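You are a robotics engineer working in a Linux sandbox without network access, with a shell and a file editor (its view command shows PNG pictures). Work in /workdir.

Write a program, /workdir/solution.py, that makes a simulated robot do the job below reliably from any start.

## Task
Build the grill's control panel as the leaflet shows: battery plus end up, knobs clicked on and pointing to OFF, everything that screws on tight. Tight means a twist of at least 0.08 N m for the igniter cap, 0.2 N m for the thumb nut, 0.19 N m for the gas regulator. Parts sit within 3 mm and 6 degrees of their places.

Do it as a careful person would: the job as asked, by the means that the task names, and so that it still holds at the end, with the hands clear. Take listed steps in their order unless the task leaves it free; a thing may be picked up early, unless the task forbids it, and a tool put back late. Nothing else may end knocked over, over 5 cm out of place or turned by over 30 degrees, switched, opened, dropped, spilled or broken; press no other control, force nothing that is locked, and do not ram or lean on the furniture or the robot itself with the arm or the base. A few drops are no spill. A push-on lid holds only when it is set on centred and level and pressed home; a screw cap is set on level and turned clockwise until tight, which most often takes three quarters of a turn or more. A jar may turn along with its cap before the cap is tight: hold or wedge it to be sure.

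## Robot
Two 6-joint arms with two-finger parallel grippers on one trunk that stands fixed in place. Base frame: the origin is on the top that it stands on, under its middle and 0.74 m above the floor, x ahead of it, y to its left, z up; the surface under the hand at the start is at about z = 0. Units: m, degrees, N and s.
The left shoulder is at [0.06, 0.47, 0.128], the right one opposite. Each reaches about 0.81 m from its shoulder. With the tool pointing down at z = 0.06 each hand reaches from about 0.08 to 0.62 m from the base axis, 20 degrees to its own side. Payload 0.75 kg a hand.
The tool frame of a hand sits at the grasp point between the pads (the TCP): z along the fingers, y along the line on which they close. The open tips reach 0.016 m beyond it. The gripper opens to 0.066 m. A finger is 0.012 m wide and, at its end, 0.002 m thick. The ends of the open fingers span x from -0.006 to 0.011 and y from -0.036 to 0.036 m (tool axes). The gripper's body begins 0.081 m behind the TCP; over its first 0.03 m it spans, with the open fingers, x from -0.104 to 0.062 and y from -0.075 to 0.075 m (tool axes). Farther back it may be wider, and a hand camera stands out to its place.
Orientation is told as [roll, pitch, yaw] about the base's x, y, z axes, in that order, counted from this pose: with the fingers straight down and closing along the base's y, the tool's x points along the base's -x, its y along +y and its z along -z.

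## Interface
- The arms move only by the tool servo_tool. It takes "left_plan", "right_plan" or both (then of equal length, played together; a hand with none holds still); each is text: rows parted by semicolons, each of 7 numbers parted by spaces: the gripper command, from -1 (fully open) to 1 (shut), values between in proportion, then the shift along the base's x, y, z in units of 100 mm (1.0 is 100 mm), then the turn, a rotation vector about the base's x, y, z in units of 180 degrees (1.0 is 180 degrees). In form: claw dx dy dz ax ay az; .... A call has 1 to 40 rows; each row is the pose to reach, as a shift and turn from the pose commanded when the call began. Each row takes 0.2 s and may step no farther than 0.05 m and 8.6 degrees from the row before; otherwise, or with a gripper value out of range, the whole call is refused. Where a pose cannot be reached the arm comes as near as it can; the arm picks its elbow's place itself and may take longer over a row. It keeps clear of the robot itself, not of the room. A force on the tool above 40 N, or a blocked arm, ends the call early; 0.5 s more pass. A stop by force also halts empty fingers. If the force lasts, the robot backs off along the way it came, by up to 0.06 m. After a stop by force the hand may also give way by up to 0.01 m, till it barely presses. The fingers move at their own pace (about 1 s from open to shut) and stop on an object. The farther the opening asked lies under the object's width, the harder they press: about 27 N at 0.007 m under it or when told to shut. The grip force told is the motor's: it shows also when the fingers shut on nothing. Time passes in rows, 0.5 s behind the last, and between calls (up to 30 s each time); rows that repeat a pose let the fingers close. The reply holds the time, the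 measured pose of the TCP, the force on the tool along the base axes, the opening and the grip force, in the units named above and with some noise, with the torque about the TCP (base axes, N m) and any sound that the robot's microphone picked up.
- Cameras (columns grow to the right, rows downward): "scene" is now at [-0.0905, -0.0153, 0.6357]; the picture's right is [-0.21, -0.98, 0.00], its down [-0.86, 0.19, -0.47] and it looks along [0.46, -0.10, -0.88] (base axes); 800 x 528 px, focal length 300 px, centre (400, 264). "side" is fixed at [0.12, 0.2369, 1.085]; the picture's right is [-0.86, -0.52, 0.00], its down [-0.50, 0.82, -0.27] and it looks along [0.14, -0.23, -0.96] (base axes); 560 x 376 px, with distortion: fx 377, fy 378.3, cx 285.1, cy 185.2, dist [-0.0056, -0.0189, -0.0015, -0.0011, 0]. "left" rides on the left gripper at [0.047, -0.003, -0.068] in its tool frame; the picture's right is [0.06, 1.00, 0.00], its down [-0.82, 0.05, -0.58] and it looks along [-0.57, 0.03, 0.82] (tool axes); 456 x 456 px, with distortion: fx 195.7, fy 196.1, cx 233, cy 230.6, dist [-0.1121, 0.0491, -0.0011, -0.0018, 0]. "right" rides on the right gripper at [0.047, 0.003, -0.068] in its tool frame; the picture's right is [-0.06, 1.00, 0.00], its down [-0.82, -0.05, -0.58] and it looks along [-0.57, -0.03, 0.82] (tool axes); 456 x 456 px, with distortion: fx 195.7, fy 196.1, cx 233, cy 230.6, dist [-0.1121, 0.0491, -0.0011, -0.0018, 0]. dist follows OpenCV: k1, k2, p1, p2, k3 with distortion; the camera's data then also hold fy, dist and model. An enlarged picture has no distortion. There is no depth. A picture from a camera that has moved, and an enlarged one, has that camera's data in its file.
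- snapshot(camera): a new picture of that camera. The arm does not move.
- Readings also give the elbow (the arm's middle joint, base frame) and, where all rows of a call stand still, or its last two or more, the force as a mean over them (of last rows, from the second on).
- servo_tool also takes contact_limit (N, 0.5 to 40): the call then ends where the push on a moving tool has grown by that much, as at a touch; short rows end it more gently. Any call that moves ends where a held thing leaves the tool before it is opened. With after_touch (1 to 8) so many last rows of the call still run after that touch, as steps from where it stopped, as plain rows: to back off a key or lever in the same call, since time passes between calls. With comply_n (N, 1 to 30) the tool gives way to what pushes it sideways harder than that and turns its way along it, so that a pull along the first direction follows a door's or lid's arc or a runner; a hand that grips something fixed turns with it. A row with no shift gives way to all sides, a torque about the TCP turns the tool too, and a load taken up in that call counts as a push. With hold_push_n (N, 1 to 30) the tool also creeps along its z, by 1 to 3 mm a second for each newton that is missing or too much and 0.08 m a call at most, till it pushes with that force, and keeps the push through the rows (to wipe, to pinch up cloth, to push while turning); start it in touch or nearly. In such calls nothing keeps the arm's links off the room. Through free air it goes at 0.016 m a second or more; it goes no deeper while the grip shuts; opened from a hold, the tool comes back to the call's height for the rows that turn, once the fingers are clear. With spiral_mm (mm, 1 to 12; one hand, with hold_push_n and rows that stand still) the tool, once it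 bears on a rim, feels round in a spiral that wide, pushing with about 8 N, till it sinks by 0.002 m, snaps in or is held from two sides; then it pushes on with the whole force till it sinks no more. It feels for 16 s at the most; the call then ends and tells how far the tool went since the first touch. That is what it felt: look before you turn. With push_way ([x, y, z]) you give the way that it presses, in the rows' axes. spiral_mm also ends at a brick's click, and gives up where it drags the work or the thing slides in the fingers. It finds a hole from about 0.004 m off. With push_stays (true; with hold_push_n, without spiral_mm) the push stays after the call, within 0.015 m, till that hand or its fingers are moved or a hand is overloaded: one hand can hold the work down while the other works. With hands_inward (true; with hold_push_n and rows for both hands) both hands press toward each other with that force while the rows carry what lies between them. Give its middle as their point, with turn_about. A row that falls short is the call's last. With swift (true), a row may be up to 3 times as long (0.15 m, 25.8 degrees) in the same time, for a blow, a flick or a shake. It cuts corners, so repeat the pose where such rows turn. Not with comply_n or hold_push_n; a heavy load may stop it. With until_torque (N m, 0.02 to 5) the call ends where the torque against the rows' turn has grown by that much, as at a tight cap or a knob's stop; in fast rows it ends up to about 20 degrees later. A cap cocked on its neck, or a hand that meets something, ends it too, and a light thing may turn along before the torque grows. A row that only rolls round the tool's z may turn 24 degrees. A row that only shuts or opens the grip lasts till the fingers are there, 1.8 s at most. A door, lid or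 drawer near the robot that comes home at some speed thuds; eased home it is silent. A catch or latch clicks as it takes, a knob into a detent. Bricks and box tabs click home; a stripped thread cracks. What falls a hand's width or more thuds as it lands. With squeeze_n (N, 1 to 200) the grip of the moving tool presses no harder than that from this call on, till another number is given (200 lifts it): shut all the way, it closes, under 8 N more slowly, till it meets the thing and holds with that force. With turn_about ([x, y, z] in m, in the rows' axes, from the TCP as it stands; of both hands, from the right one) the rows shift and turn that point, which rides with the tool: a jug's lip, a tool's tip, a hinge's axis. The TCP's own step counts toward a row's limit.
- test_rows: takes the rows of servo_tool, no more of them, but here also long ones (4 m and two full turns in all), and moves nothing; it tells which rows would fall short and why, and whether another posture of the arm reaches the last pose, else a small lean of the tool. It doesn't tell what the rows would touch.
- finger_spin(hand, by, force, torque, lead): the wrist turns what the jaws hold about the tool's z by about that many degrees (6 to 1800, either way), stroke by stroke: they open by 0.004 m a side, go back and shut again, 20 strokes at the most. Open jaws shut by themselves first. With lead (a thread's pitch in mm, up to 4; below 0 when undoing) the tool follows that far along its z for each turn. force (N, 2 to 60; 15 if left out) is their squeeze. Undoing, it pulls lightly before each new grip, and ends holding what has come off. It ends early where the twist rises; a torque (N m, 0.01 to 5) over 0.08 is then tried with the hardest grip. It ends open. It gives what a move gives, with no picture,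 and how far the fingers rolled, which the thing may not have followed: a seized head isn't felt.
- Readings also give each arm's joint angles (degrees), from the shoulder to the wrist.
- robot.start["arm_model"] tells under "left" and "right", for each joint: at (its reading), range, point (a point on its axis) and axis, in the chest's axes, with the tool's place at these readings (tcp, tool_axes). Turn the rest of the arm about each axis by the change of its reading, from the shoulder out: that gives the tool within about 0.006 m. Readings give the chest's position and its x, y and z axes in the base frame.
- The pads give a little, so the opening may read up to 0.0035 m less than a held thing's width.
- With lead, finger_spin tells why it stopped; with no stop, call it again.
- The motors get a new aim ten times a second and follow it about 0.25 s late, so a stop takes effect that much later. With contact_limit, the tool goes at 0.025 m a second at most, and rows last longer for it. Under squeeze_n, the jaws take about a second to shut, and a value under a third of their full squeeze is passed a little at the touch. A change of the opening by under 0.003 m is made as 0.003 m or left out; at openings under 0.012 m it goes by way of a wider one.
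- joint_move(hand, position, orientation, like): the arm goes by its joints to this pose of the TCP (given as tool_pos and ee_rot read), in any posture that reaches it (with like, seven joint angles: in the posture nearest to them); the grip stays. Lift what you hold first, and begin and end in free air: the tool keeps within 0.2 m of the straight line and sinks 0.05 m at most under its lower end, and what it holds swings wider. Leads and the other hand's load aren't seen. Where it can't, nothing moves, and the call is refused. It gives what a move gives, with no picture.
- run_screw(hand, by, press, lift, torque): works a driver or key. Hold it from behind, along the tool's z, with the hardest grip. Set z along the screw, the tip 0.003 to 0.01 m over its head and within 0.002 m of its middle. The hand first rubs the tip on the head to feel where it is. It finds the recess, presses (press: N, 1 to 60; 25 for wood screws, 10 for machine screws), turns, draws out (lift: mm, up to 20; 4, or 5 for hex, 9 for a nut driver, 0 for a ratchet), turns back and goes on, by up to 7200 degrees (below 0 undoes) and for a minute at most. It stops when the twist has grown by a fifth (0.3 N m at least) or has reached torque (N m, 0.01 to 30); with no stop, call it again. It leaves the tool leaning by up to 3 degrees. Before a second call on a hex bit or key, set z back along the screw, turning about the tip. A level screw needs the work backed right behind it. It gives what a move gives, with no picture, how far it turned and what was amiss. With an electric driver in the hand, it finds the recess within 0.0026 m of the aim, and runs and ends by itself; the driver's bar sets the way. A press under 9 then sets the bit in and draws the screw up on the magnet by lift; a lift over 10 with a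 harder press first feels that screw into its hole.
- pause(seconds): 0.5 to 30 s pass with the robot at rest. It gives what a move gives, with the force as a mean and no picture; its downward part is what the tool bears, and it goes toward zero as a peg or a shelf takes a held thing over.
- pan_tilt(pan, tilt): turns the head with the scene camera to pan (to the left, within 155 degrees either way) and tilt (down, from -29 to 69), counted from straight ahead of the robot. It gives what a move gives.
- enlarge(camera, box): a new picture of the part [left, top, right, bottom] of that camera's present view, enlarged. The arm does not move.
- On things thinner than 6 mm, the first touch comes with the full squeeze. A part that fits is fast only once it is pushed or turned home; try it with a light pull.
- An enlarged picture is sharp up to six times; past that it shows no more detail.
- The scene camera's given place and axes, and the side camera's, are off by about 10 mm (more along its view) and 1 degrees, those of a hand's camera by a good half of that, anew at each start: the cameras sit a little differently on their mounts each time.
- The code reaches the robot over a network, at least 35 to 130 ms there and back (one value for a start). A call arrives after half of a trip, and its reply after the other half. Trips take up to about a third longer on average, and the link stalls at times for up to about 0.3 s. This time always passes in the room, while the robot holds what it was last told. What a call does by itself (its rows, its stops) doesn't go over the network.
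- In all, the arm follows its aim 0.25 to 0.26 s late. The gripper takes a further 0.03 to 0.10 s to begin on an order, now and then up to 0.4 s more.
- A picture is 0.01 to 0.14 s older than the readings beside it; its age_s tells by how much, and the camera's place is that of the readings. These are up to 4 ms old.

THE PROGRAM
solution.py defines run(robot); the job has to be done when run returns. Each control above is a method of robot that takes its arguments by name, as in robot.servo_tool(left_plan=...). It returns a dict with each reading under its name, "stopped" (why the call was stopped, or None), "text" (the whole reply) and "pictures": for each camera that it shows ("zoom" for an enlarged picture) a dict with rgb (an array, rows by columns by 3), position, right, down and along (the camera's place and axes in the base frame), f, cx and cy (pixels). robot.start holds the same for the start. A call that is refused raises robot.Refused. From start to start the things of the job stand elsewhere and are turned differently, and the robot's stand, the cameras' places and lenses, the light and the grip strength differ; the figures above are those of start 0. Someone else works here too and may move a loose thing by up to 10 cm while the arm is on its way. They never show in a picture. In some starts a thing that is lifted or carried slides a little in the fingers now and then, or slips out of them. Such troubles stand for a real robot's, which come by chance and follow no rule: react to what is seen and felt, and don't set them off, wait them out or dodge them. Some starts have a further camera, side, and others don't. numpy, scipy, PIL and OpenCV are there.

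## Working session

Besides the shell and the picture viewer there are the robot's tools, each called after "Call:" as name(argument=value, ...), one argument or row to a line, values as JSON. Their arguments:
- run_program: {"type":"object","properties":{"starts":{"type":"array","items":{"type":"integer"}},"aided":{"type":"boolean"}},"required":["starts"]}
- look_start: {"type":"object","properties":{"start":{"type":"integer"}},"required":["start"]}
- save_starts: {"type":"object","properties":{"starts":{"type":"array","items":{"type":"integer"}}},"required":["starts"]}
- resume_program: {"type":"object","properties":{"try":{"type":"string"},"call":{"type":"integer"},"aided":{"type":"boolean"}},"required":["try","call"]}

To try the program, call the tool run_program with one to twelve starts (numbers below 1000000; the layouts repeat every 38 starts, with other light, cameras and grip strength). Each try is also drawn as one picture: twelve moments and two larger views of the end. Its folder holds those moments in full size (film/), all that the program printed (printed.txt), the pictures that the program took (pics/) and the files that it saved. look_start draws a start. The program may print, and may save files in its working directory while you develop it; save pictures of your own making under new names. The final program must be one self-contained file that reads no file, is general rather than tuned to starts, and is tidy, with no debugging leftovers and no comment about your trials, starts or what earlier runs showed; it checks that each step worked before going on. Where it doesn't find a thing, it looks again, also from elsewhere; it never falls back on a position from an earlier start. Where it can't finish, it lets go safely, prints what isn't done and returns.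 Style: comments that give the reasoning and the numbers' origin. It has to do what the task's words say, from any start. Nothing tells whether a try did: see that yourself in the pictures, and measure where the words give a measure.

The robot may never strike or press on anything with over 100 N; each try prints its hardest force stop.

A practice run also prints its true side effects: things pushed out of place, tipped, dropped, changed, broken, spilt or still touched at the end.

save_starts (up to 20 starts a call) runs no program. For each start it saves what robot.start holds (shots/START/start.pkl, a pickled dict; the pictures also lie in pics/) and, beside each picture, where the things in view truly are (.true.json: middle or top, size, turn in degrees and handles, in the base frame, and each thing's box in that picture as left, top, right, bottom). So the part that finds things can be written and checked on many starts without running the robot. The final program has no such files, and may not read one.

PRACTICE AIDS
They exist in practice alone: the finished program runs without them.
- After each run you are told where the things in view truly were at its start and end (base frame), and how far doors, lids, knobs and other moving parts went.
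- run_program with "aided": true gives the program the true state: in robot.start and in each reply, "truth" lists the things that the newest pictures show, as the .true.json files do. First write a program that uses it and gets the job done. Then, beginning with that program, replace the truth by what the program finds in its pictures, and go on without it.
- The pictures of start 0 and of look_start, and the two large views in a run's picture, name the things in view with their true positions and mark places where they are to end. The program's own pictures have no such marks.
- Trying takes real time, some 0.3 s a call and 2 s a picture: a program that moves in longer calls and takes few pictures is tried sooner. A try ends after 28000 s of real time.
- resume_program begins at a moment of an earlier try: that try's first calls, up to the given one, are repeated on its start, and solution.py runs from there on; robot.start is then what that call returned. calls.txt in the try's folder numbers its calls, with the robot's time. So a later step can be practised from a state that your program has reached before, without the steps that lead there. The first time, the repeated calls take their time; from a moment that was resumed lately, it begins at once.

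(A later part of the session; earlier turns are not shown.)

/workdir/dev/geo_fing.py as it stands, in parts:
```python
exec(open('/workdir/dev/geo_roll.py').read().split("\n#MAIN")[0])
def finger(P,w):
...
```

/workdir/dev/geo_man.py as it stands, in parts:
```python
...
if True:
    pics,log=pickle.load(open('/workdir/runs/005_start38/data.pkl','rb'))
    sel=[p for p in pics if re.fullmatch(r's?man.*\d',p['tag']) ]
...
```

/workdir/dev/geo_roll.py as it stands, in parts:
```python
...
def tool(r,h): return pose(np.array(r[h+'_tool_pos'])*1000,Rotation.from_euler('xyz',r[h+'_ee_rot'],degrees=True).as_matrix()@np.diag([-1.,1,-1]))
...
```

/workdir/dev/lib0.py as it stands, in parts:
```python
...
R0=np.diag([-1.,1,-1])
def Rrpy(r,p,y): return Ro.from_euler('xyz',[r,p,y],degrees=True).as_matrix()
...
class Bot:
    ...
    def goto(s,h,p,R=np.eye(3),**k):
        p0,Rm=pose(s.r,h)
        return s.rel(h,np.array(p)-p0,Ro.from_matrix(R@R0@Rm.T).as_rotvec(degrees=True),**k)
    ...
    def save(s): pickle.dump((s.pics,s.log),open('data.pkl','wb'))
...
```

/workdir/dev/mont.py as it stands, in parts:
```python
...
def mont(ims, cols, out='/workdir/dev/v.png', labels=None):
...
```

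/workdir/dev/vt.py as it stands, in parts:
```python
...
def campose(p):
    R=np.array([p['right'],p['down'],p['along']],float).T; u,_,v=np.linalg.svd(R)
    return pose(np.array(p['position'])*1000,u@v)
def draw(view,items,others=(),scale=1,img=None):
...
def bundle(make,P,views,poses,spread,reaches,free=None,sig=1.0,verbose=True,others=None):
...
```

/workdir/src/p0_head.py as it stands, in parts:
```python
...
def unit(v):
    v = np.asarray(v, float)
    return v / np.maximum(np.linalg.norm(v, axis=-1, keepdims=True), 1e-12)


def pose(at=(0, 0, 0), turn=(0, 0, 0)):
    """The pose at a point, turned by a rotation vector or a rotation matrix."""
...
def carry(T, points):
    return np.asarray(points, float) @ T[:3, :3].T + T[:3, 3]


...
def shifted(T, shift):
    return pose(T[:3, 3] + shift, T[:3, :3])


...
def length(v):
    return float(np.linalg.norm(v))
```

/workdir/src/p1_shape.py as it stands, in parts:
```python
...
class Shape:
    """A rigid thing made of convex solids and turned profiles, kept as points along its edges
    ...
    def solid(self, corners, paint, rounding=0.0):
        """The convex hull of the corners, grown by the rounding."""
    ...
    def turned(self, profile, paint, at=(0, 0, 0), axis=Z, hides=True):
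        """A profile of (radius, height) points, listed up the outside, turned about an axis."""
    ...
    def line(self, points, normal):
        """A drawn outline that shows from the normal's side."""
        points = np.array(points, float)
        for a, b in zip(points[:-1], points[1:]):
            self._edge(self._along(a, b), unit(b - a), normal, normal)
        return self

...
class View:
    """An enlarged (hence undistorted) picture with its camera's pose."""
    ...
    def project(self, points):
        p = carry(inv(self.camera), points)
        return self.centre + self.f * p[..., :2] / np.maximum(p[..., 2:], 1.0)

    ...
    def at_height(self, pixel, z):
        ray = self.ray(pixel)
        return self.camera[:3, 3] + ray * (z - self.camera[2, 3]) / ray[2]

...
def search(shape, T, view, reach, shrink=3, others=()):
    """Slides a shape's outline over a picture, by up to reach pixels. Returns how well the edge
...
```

```bash
cd /workdir; cat > dev/geo_fing2.py <<'EOF'
exec(open('/workdir/dev/geo_fing.py').read().split("\n#MAIN")[0])
roll=pickle.load(open('/workdir/dev/roll.pkl','rb'))
P=dict(ax=7.5,ay=2.2,by=.4,cx=-1.5,cy=.1,cz=14.7,ex=14.6,ey=12.1,dx=-21,dy=5.6,gx=1.3,gy=2.2,gz=-3,hx=5.7,hy=3.1,ix=-17.3,iy=7.3,iz=-55.6,jx=-12,jy=10)
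views=[];poses=[]
def finger2(P,w):
    s=Shape(0.6)
    for sg in(-1,1):
        g=lambda n,z:(P[n+'x'],sg*(P[n+'y']+w/2),z)
        A=g('a',16); B=(P['ax'],sg*(P['by']+w/2),16); C=(P['cx'],sg*(P['cy']+w/2),P['cz'])
        s.line([g('e',-12),A,B,C,g('d',-50)],unit((1,0,-1)))
        G=g('g',P['gz']); s.line([g('h',-18),G,g('i',-50)],unit((1,0,-1)))
    return s
del P['iz'],P['jx'],P['jy']; P.update(ix=-15.3,iy=6.8)
for st in(38,1,2):
  pics,log=pickle.load(open(f'/workdir/runs/006_start{st}/data.pkl','rb')); d={p['tag']:p for p in pics}
  for h in('left','right'):
    N,x=roll[st,h]; vs=[]
    for t in('F-1','G-1','F-0.5','G-0.5','F0','G0'):
        v=View(d[h+t],N); v.key=d[h+t]['r'][h+'_width']*1000; vs.append(v)
    best=None
    for dz in(-20,-10,0,10):
        T=shifted(np.eye(4),-N[:3,2]*dz); S=finger2(P,vs[0].key)
        sc,sh=search(S,T,vs[0],40,2); T=shifted(T,N[:3,:2]@sh*(85-dz)/vs[0].f)
        f=fit([finger2(P,v.key) for v in vs[::2]],T,vs[::2],[8,8,8,.7,.7,.7],reaches=(14,10,8,6,4,3,2))
        if best is None or f.support>best.support: best=f
    print(st,h,round(best.support,2)); views.append(vs); poses.append(best.T)
P,poses=bundle(finger2,P,views,poses,[20,20,20,.5,.5,.5],(8,6,4,4,3,2,2),sig=3)
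for k,T in zip(roll,poses):
    N,x=roll[k]; g=gap(N,inv(T)@N); print(k,'fingers',g,'roll',x,'diff',x-g)
pickle.dump((P,poses),open('/workdir/dev/fing.pkl','wb'))
mont([draw(v[k],[(finger2(P,v[k].key),T)]) for v,T in list(zip(views,poses))[:3] for k in(0,5)],3)
EOF
python3 dev/geo_fing2.py
```

```text
38 left 0.92
38 right 0.99
1 left 0.96
1 right 0.95
2 left 0.94
2 right 0.94
ax=8.60(±1.1), ay=1.65(±0.2), by=0.05, cx=-1.13(±1.1), cy=-0.07, cz=15.59(±0.4), ex=14.52(±1.1), ey=13.95(±0.5), dx=-24.45(±1.2), dy=6.62, gx=2.58(±1.1), gy=1.82, gz=-1.49(±0.4), hx=5.69(±1.1), hy=3.55(±0.2), ix=-14.54(±1.2), iy=6.72
support [0.95 0.99 0.99 1.   0.97 1.   0.99 1.   1.   1.   0.99 1.   0.95 0.99 0.97 0.98 0.98 0.99 0.98 0.99 0.99 0.99 0.99 0.99 0.98 1.   0.99 1.   0.98 0.99 0.95 0.96 0.97
 0.98 0.99 0.99]
(38, 'left') fingers [ 1.56 -1.89  5.18 -0.59 -1.08 -0.18] roll [ 0.44 -1.53 -0.27 -0.33 -0.7   0.01] diff [-1.13  0.37 -5.46  0.26  0.37  0.19]
(38, 'right') fingers [ 14.46  -4.24 -15.37   0.11   0.14  -0.04] roll [13.47 -4.77 -5.12 -0.1   0.64 -0.03] diff [-0.99 -0.54 10.25 -0.21  0.5   0.02]
(1, 'left') fingers [ 1.43  1.69 -1.14  0.48 -0.87 -0.39] roll [-0.1   2.71 -1.13  0.76 -0.3  -0.06] diff [-1.53  1.02  0.    0.28  0.57  0.33]
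(1, 'right') fingers [ 3.31 -7.24 -1.81  0.   -0.34 -0.  ] roll [ 1.96 -7.69 -1.78 -0.13  0.18 -0.02] diff [-1.35 -0.44  0.04 -0.14  0.52 -0.02]
(2, 'left') fingers [ 4.66 -3.14  1.3   0.01 -0.51 -0.26] roll [  3.95  -2.17 -13.98   0.35  -0.3   -0.  ] diff [ -0.72   0.97 -15.28   0.34   0.21   0.26]
(2, 'right') fingers [ 3.98  0.1  -2.71 -0.31  0.09  0.44] roll [ 2.62 -0.97 -5.85 -0.45  0.58 -0.06] diff [-1.36 -1.06 -3.14 -0.14  0.49 -0.5 ]
```

View /workdir/dev/v.png

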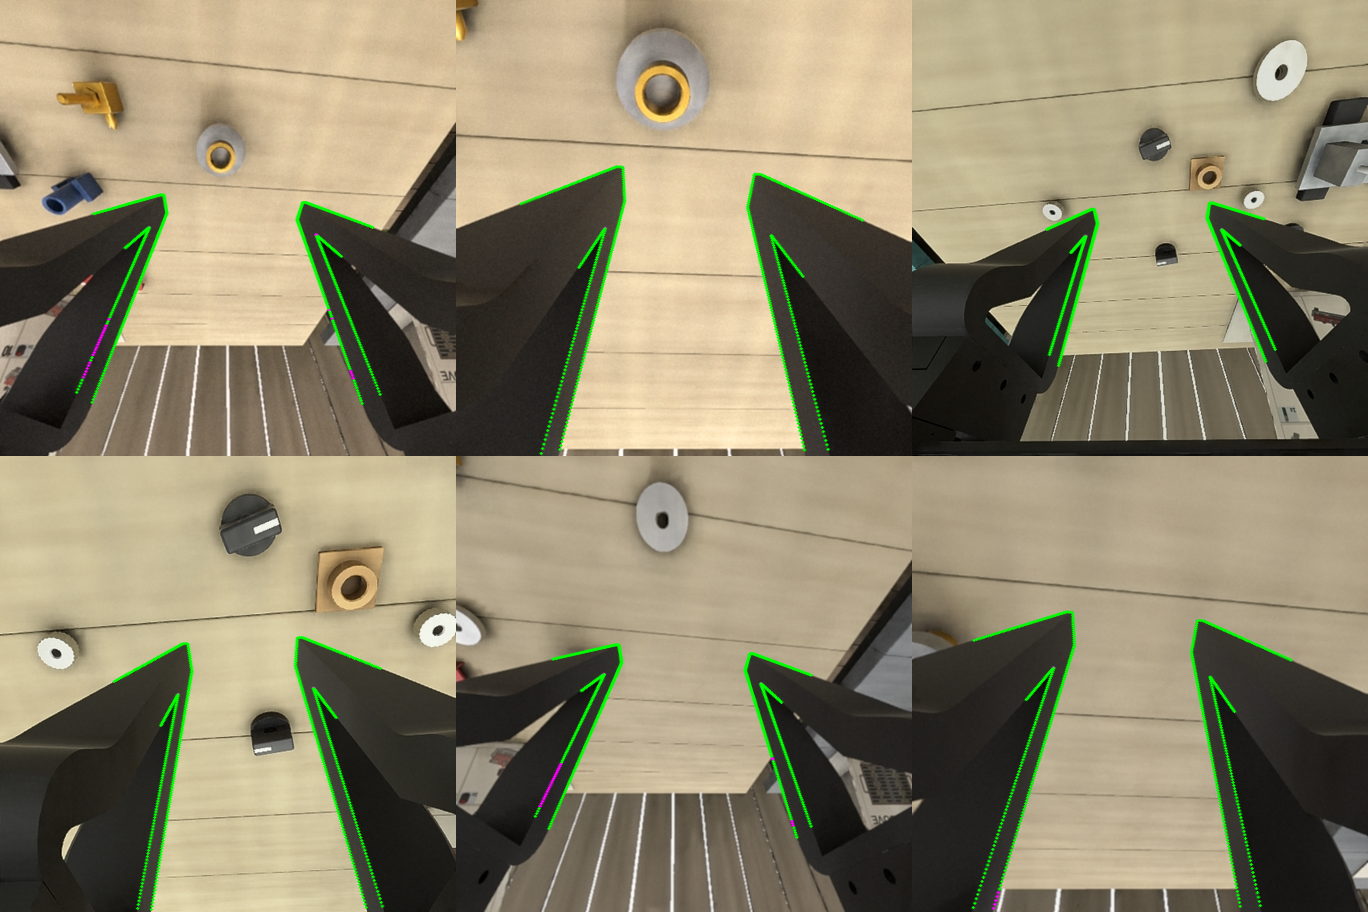

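```bash
cd /workdir; cat > dev/geo_parts.py <<'EOF'
exec(open('/workdir/dev/geo_roll.py').read().split("\n#MAIN")[0])
def valve(P):
    s=Shape(1.0); s.box((-12,12),(-12,12),(0,P['h']),'brass',0.9)
    s.solid([(P['hr']*np.sin(a),P['hr']*np.cos(a),z) for a in np.radians(np.arange(6)*60) for z in(P['h'],P['hz'])],'brass')
    s.turned([(P['r'],P['hz']),(P['r'],P['t']-P['c']),(P['r2'],P['t']),(0,P['t'])],'brass')
    s.turned([(P['nr'],12),(P['nr'],P['n1']),(P['nr2'],P['n2']),(0,P['n2'])],'brass',at=(0,0,P['nz']),axis=Y)
    return s
def igniter(P):
    s=Shape(1.0); s.box((-16,16),(-P['y'],P['y']),(0,P['b']),'blue',0.9)
    for sg in(-1,1): s.box((sg*P['ci'],sg*16),(-P['y'],P['y']),(0,P['ch']),'blue',0.9)
    s.turned([(P['R'],P['b']),(P['R'],P['t']),(P['r'],P['t']),(P['r']-1,P['t']-2)],'blue')
    return s
def bezel(P):
    return Shape(1.0).turned([(0,0),(P['hr'],0),(P['hr'],P['z0']),(21.5,P['z0']),(21.5,P['t']),(P['r'],P['t']),(P['r']-.7,P['t']-1.5)],'steel')
def knob(P):
    s=Shape(1.0).turned([(0,0),(17,0),(17,P['d']),(0,P['d'])],'black')
    s.box((-P['w'],P['w']),(-P['l'],P['l']),(P['d']-2,P['t']),'black',1.8)
    s.line([(-P['sw'],P['s0'],P['t']),(P['sw'],P['s0'],P['t']),(P['sw'],P['s1'],P['t']),(-P['sw'],P['s1'],P['t']),(-P['sw'],P['s0'],P['t'])],Z)
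    return s
def nut(P):
    return Shape(1.0).turned([(0,0),(12.2,0),(12.2,P['t']),(P['r'],P['t']),(P['r']-.7,P['t']-1)],'steel')
def cap(P):
    return Shape(1.0).turned([(0,0),(14.3,0),(14.3,P['h']),(P['r2'],P['h2']),(P['r'],P['h2']),(P['r'],P['t']),(0,P['t'])],'black')
def battery(P):
    return Shape(1.0).turned([(0,0),(P['R'],0),(P['R'],P['m']),(P['R'],49),(P['r'],49),(P['r'],P['t']),(0,P['t'])],'steel')
def reg(P):
    return Shape(1.0).turned([(0,0),(P['r0'],0),(P['r0'],P['z1']),(P['R'],P['z2']),(P['R'],P['z3']),(P['r1'],P['z4']),(P['r1'],P['t']),(P['ri'],P['t']),(P['ri']-.5,P['t']-2)],'steel')
PARTS=dict(valve=(valve,dict(h=26,hr=7,hz=29,r=3.5,t=62,c=1.5,r2=2.2,nr=4,n1=20,n2=24,nr2=2,nz=12),[((290,287.5,0),-85,'valve'),((222,9,0),135,'valveb')]),
 igniter=(igniter,dict(y=13,b=10,ci=11,ch=28,R=10.5,t=52,r=8.3),[((379,234,0),108,'igniter')]),
 bezel=(bezel,dict(hr=11,z0=6,t=14,r=5.8),[((258,-274,0),0,'bezel')]),
 knob=(knob,dict(d=8,w=7,l=16.5,t=26,sw=1.7,s0=3,s1=16),[((311,-393,0),17,'knob')]),
 nut=(nut,dict(t=15,r=4),[((381,-533,0),0,'nut')]),
 battery=(battery,dict(R=7,m=34,r=2.5,t=50.5),[((239,-59,0),0,'battery')]),
 reg=(reg,dict(r0=10.5,z1=13,R=20,z2=19,z3=32,r1=10.5,z4=38,t=50,ri=7.5),[((312,385,0),0,'reg')]))
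#MAIN
roll=pickle.load(open('/workdir/dev/roll.pkl','rb')); _,fp=pickle.load(open('/workdir/dev/fing.pkl','rb'))
pics,log=pickle.load(open('/workdir/runs/005_start38/data.pkl','rb'))
def cam(p):
    k=(38,p['cam']); N=roll[k][0]; return campose(p)@inv(N)@inv(fp[list(roll).index(k)])@N
ims=[]; out={}
for name,(mk,P,insts) in PARTS.items():
    S=mk(P); views=[];poses=[]
    for at,yaw,tag in insts:
        T0=pose(at,(0,0,yaw))
        for p in pics:
            if re.fullmatch(tag+r'\d',p['tag']):
                v=View(p,cam(p)); best=None
                for dz in(-8,0,8):
                    T=shifted(T0,(0,0,dz)); sc,sh=search(S,T,v,130,4); c=v.project(carry(T,(0,0,15)))
                    T=shifted(T,v.at_height(c+sh,15+dz)-carry(T,(0,0,15)))
                    f=fit(S,T,[v],[8,8,5,1.5,1.5,5],reaches=(16,12,10,8,6,4))
                    if best is None or f.support>best.support: best=f
                views.append([v]); poses.append(best.T)
    print(name)
    P,poses=bundle(mk,P,views,poses,[10,10,10,1.5,1.5,5],(16,14,12,10,8,6,6,4,3,2),sig=2)
    print(np.array([T[2,3] for T in poses]))
    out[name]=P; S=mk(P)
    for i in ((2,3) if name not in('nut','battery') else (2,)): ims.append(draw(views[i][0],[(S,poses[i])]))
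mont(ims,4); pickle.dump(out,open('/workdir/dev/parts.pkl','wb'))
EOF
time python3 dev/geo_parts.py
```

```text
valve
h=26.43(±0.3), hr=7.42, hz=30.49(±0.4), r=3.66, t=64.08(±0.5), c=1.71(±0.2), r2=2.34, nr=4.58, n1=22.54(±0.2), n2=26.84, nr2=1.76(±0.2), nz=8.62(±0.2)
support [0.64 0.87 0.8  0.83 0.83 0.73 0.84 0.82 0.83 0.83]
[-23.48  -8.07  -8.83 -11.63  -7.3  -15.56  -9.08 -10.56 -10.68 -10.36]
igniter
y=12.91, b=8.54(±0.2), ci=9.06, ch=25.48(±0.2), R=10.44, t=51.42(±0.3), r=8.75
support [0.91 0.87 0.82 0.9  0.86]
[ 0.63  0.51 -0.96 -2.51  3.02]
bezel
hr=11.00(±2.0), z0=5.82(±1.3), t=14.11(±1.3), r=6.03
support [0.99 0.97 0.91 0.86 0.88]
[-3.45 -1.31 -1.31 -2.08 -3.48]
knob
d=7.37, w=6.79, l=16.41, t=25.95(±0.2), sw=1.68, s0=1.93, s1=15.67
support [0.96 0.8  0.85 0.88 0.85]
[-1.22  0.23  1.88 -1.69 -0.98]
nut
t=14.78(±0.2), r=4.14
support [0.73 0.75 0.78 0.67 0.73]
[-0.51  1.25  3.19 -1.72  0.6 ]
battery
R=6.93, m=33.54(±0.2), r=2.23, t=50.36(±0.3)
support [0.98 0.88 0.87 0.87 0.87]
[-1.51 -4.12 -3.19 -0.46 -3.97]
reg
r0=10.96(±0.4), z1=13.00(±2.0), R=20.99(±0.4), z2=19.06(±0.5), z3=31.09(±0.6), r1=11.28(±0.2), z4=37.67(±0.7), t=48.56(±0.9), ri=8.35(±0.2)
support [0.93 0.97 0.99 0.94 0.95]
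[13.66 14.34 10.86  7.81 15.09]
real	0m5.793s
user	0m5.798s
sys	0m0.154s
```

View /workdir/dev/v.png

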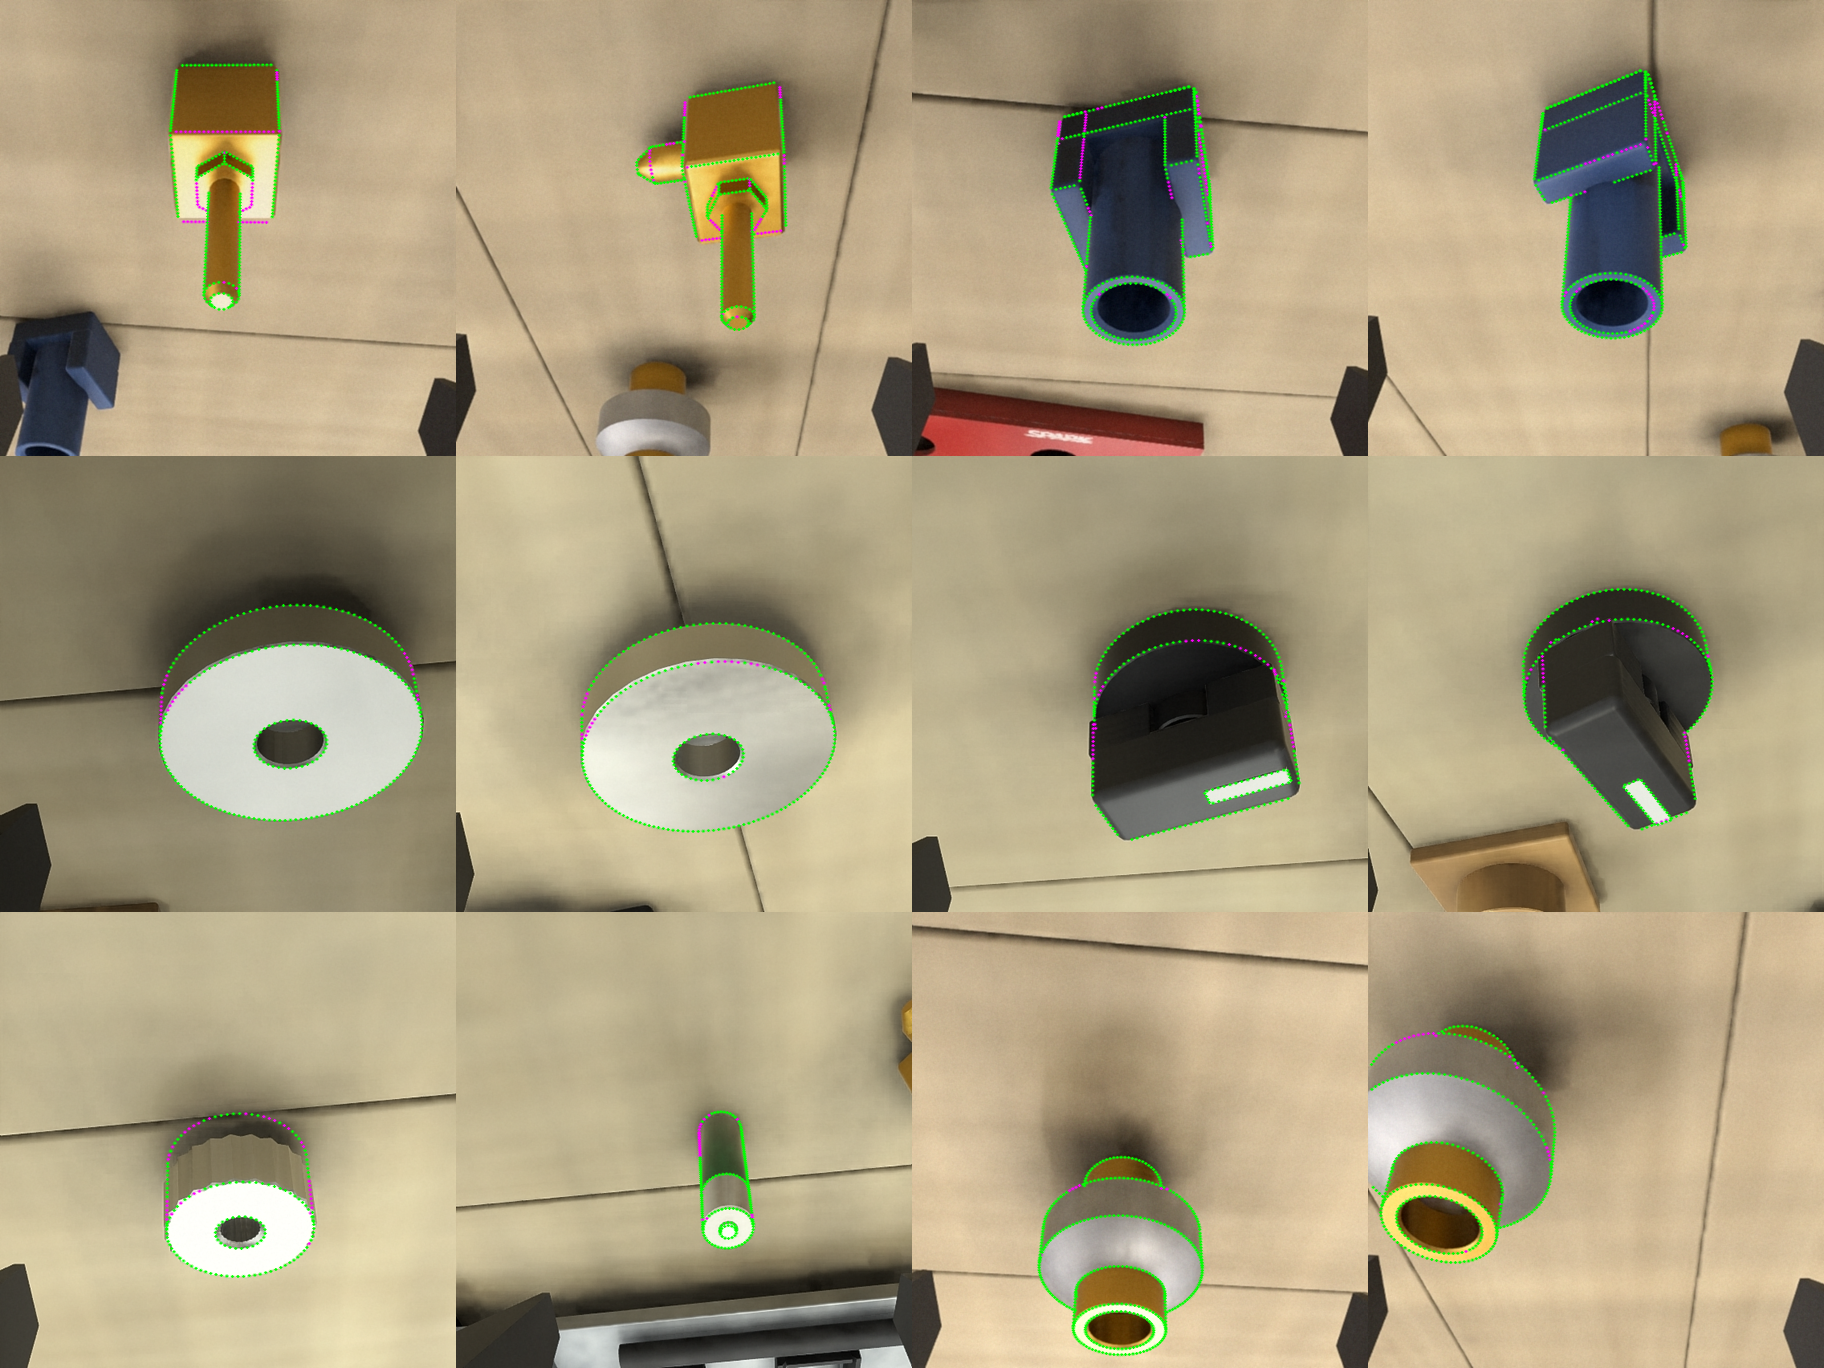

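```bash
cd /workdir; cat > dev/t3.py <<'EOF'
exec(open('/workdir/dev/geo_roll.py').read().split("\n#MAIN")[0])
SH=np.array([60,470,128.]);L1,L2,L3,OFF=305.94,300.,200.,11.31
def ik(T):
    w=T[:3,3]-L3*T[:3,2]-SH; a1=np.degrees(np.arctan2(w[1],w[0])); r=np.hypot(*w[:2]); d=length(w)
    bend=np.degrees(np.arccos((d*d-L1*L1-L2*L2)/2/L1/L2)); a2=np.degrees(np.arctan2(r,w[2])-np.arctan2(L2*np.sin(np.radians(bend)),L1+L2*np.cos(np.radians(bend))))-OFF
    a3=bend+OFF; R=Rotation.from_euler('ZY',[a1,a2+a3],degrees=True).as_matrix().T@T[:3,:3]
    return np.r_[a1,a2,a3,Rotation.from_matrix(R).as_euler('ZYZ',degrees=True)]
log=pickle.load(open('/workdir/runs/004_start0/log.pkl','rb'))
C=pose((330,50,130),np.diag([-1.,1,-1])); prev=None
for i,(h,d,rv,r) in enumerate(log):
    if i: C=shifted(C,d*1000)
    q=ik(tool(r,h)); qr=np.delete(r['left_joint angles'],2)*[-1,1,1,-1,1,-1]
    if i%2==0: print(i,d*1000,'e',ik(C)-q,'q',q, (q-qr) if i<6 else '')
EOF
python3 dev/t3.py
cat > solution.py <<'EOF'
import sys; sys.path.insert(0,'/workdir/dev')
from lib0 import *
def run(robot):
    b=Bot(robot); t0=time.time()
    b.goto('right',[0.3,-0.45,0.25]); b.goto('left',[0.3,0.3,0.15])
    p0,Rm=pose(b.r,'left')
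    def row(p,R): return "-1 "+" ".join(f"{v:.4f}" for v in [*((np.array(p)-p0)*10),*(Ro.from_matrix(R@R0@Rm.T).as_rotvec(degrees=True)/180)])
    first=True
    for z in (0.02,0.06,0.1,0.15,0.2):
      for yaw in (0,-90,-170,90):
        out=[]
        for ang in (0,30,60,90):
            a=np.radians(ang); R=Rrpy(0,0,yaw)
            rs=[0.24-0.01*k for k in range(24)]
            r=robot.test_rows(left_plan=";".join(row([q*np.cos(a),q*np.sin(a),z],R) for q in rs))
            if first: print(r); first=False
            out.append(r['text'][:200])
        b.log.append((z,yaw,out))
    print(time.time()-t0)
    b.save()
EOF
```

```text
0 [-18.8  -2.2 -91.4] e [-0.14 -0.76 -0.24  0.02 -0.08 -0.05] q [-57.12  30.45  66.09  -0.02  84.55 -57.22] [-0.02 -0.15  0.09 -0.02  0.05 -0.02]
2 [2. 0. 0.] e [ 0.14 -0.09 -1.27 -0.01  0.42  0.34] q [-57.02  30.28  66.28   0.01  84.39 -57.22] [-0.02 -0.12  0.18  0.01 -0.01 -0.02]
4 [2. 0. 0.] e [ 0.19  0.42 -1.61 -0.02  0.61  0.49] q [-56.69  30.28  65.76   0.02  84.55 -56.99] [ 0.01 -0.12  0.06  0.02  0.05 -0.09]
6 [2. 0. 0.] e [ 0.15  0.96 -1.68  0.    0.72  0.45] q [-56.27  30.26  64.94   0.    84.8  -56.57] 
8 [-2.  0.  0.] e [-0.22  0.42 -0.75  0.    0.33  0.08] q [-56.28  30.27  64.9    0.    84.83 -56.58] 
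10 [-2.  0.  0.] e [-0.11 -0.05 -0.41  0.    0.1   0.09] q [-56.77  30.24  65.42  -0.    84.7  -56.97] 
12 [-2.  0.  0.] e [-0.26 -0.6  -0.52 -0.01  0.17 -0.06] q [-57.01  30.29  66.36   0.01  84.3  -57.21] 
14 [-2.  0.  0.] e [-0.18 -0.52 -0.62 -0.01  0.19  0.02] q [-57.48  29.71  67.28   0.01  83.95 -57.67] 
16 [-2.  0.  0.] e [-0.18 -0.45 -0.65  0.05  0.23  0.01] q [-57.86  29.16  68.11  -0.05  83.59 -58.05] 
18 [-2.  0.  0.] e [-0.25 -0.73 -0.24  0.01  0.03 -0.05] q [-58.19  28.97  68.48  -0.01  83.49 -58.39] 
20 [2. 0. 0.] e [ 0.21 -0.08 -1.33  0.01  0.47  0.41] q [-58.25  28.8   68.79  -0.01  83.35 -58.45] 
22 [2. 0. 0.] e [ 0.19  0.48 -1.45  0.01  0.61  0.48] q [-57.84  28.72  68.11  -0.01  83.53 -58.14] 
24 [2. 0. 0.] e [ 0.28  0.95 -1.38 -0.03  0.56  0.58] q [-57.54  28.73  67.22   0.03  83.91 -57.85] 
26 [2. 0. 0.] e [ 0.15  1.13 -1.28 -0.06  0.42  0.45] q [-57.03  29.05  66.29   0.06  84.38 -57.33] 
28 [0. 2. 0.] e [ 0.07  0.43 -0.61  0.    0.19  0.37] q [-56.7   28.99  66.9    0.    84.1  -57.  ] 
30 [0. 2. 0.] e [ 0.16 -0.33 -0.62  0.01  0.24  0.45] q [-56.53  29.    68.17  -0.01  83.56 -56.83] 
32 [0. 2. 0.] e [ 0.1  -0.54 -0.44 -0.02  0.04  0.4 ] q [-56.22  28.46  69.21   0.02  83.27 -56.52] 
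34 [ 0. -2.  0.] e [-0.16  0.23 -1.51  0.    0.57  0.14] q [-56.21  28.44  69.06  -0.    83.23 -56.51] 
36 [ 0. -2.  0.] e [-0.15  0.96 -1.64  0.    0.68  0.05] q [-56.48  28.45  67.93  -0.    83.61 -56.68] 
38 [ 0. -2.  0.] e [-0.19  1.15 -1.41  0.03  0.48  0.01] q [-56.69  29.03  66.42  -0.03  84.33 -56.89] 
40 [ 0. -2.  0.] e [-0.22  1.05 -1.39  0.02  0.56 -0.02] q [-56.91  29.91  65.08  -0.02  84.78 -57.11] 
42 [ 0. -2.  0.] e [-0.17  1.35 -1.82 -0.01  0.83  0.03] q [-57.2   30.42  64.15   0.01  85.07 -57.4 ] 
44 [ 0. -2.  0.] e [-0.22  1.23 -1.49  0.08  0.57 -0.03] q [-57.39  31.36  62.43  -0.08  85.9  -57.59] 
46 [0. 2. 0.] e [ 0.03  0.37 -0.5   0.05  0.21  0.22] q [-57.4   31.4   62.83  -0.05  85.69 -57.59] 
48 [0. 2. 0.] e [ 0.11 -0.4  -0.5   0.01  0.18  0.31] q [-57.24  31.37  64.19  -0.01  85.17 -57.44] 
50 [0. 2. 0.] e [ 0.12 -0.5  -0.74 -0.01  0.3   0.32] q [-57.    30.69  65.75   0.01  84.51 -57.2 ] 
52 [0. 2. 0.] e [ 0.25 -0.56 -0.54 -0.02  0.16  0.45] q [-56.88  29.98  66.83   0.02  84.13 -57.08] 
54 [0. 0. 2.] e [ 0.13 -0.52 -1.27  0.04  0.57  0.42] q [-56.76  29.85  66.94  -0.04  84.43 -57.05] 
56 [0. 0. 2.] e [ 0.11 -0.5  -1.17  0.04  0.45  0.4 ] q [-56.74  29.76  66.19  -0.04  85.27 -57.03] 
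58 [0. 0. 2.] e [ 0.11 -0.47 -1.34  0.04  0.58  0.4 ] q [-56.74  29.66  65.7   -0.04  85.86 -57.03] 
60 [ 0.  0. -2.] e [ 0.09 -0.38 -0.62  0.04  0.14  0.38] q [-56.72  29.64  65.65  -0.04  85.58 -57.01] 
62 [ 0.  0. -2.] e [ 0.08 -0.28 -0.48  0.06  0.12  0.38] q [-56.71  29.61  66.14  -0.06  84.88 -57.01] 
64 [ 0.  0. -2.] e [ 0.09 -0.19 -0.31 -0.02 -0.08  0.39] q [-56.72  29.61  66.6    0.02  84.37 -57.02] 
66 [ 0.  0. -2.] e [ 0.09 -0.07 -0.41  0.    0.11  0.39] q [-56.72  29.58  67.3   -0.    83.47 -57.02] 
68 [ 0.  0. -2.] e [ 0.08  0.09 -0.35  0.   -0.11  0.38] q [-56.71  29.53  67.84  -0.    82.99 -57.01] 
70 [ 0.  0. -2.] e [ 0.08  0.22 -0.5   0.03  0.15  0.37] q [-56.7   29.52  68.57  -0.03  82.05 -57.  ] 
72 [0. 0. 2.] e [ 0.11  0.16 -1.13 -0.02  0.39  0.41] q [-56.74  29.46  68.62   0.02  82.5  -57.04] 
74 [0. 0. 2.] e [ 0.05  0.04 -1.1   0.06  0.43  0.34] q [-56.68  29.48  68.    -0.06  83.16 -56.97] 
76 [0. 0. 2.] e [ 0.06 -0.05 -1.33  0.01  0.65  0.36] q [-56.69  29.46  67.62  -0.01  83.64 -56.99] 
78 [0. 0. 2.] e [ 0.04 -0.11 -1.2   0.04  0.45  0.34] q [-56.67  29.45  66.86  -0.04  84.55 -56.97] 
```

Call:
run_program(
  starts=[0],
)

```text
start 0: the program ran to its end; ended at 12 s after 82 calls; force stops 0; side effects: none; picture: runs/007_start0/film.png
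truly, at the start (base frame, m): gas manifold middle [0.334, -0.022, 0.036], turned -88.0 degrees; gas valve middle [0.107, 0.174, 0.031], turned -41.0 degrees; knob bezel middle [0.062, 0.322, 0.007], turned -112.0 degrees; gas valve middle [0.218, 0.005, 0.031], turned 135.0 degrees; knob bezel middle [0.258, -0.274, 0.007], turned 110.0 degrees; gas valve middle [0.296, 0.287, 0.031], turned -85.0 degrees; knob bezel middle [0.128, -0.364, 0.007], turned 174.0 degrees; spark igniter middle [0.379, 0.234, 0.026], turned 108.0 degrees; igniter battery middle [0.239, -0.059, 0.025], turned 58.0 degrees; front panel middle [0.515, 0.11, 0.007], turned 82.0 degrees; burner knob middle [0.451, -0.195, 0.013], turned -26.0 degrees; burner knob middle [0.473, -0.383, 0.013], turned -172.0 degrees; burner knob middle [0.311, -0.393, 0.013], turned 17.0 degrees; thumb nut middle [0.385, -0.269, 0.008], turned 143.0 degrees; thumb nut middle [0.381, -0.533, 0.008], turned 136.0 degrees; igniter cap middle [0.108, 0.005, 0.015], turned -161.0 degrees
truly, at the end (base frame, m): gas manifold middle [0.334, -0.022, 0.036], turned -88.0 degrees; gas valve middle [0.107, 0.174, 0.031], turned -41.0 degrees; knob bezel middle [0.062, 0.322, 0.007], turned -112.0 degrees; gas valve middle [0.218, 0.005, 0.031], turned 135.0 degrees; knob bezel middle [0.258, -0.274, 0.007], turned 110.0 degrees; gas valve middle [0.296, 0.287, 0.031], turned -85.0 degrees; knob bezel middle [0.128, -0.363, 0.007], turned 174.0 degrees; spark igniter middle [0.379, 0.234, 0.026], turned 108.0 degrees; igniter battery middle [0.239, -0.059, 0.025], turned 58.0 degrees; front panel middle [0.515, 0.11, 0.007], turned 82.0 degrees; burner knob middle [0.451, -0.195, 0.013], turned -26.0 degrees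; burner knob middle [0.473, -0.383, 0.013], turned -172.0 degrees; burner knob middle [0.311, -0.393, 0.013], turned 17.0 degrees; thumb nut middle [0.385, -0.269, 0.008], turned 143.0 degrees; thumb nut middle [0.381, -0.533, 0.008], turned 136.0 degrees; igniter cap middle [0.108, 0.005, 0.015], turned -161.0 degrees
{'stopped': None, 'text': "left hand would fall short: row 9, 10, 11, 12, 13, 14, 15, 16, 17, 18, 19, 20, 21, 22, 23, 24 (row 9: the arm would meet the robot's body; short by 0.013 m and 0.0 degrees; no clear posture reaches the last pose from here)", 'left hand would fall short': "row 9, 10, 11, 12, 13, 14, 15, 16, 17, 18, 19, 20, 21, 22, 23, 24 (row 9: the arm would meet the robot's body; short by 0.013 m and 0.0 degrees; no clear posture reaches the last pose from here)", 'pictures': {}}
32.57918977737427
```

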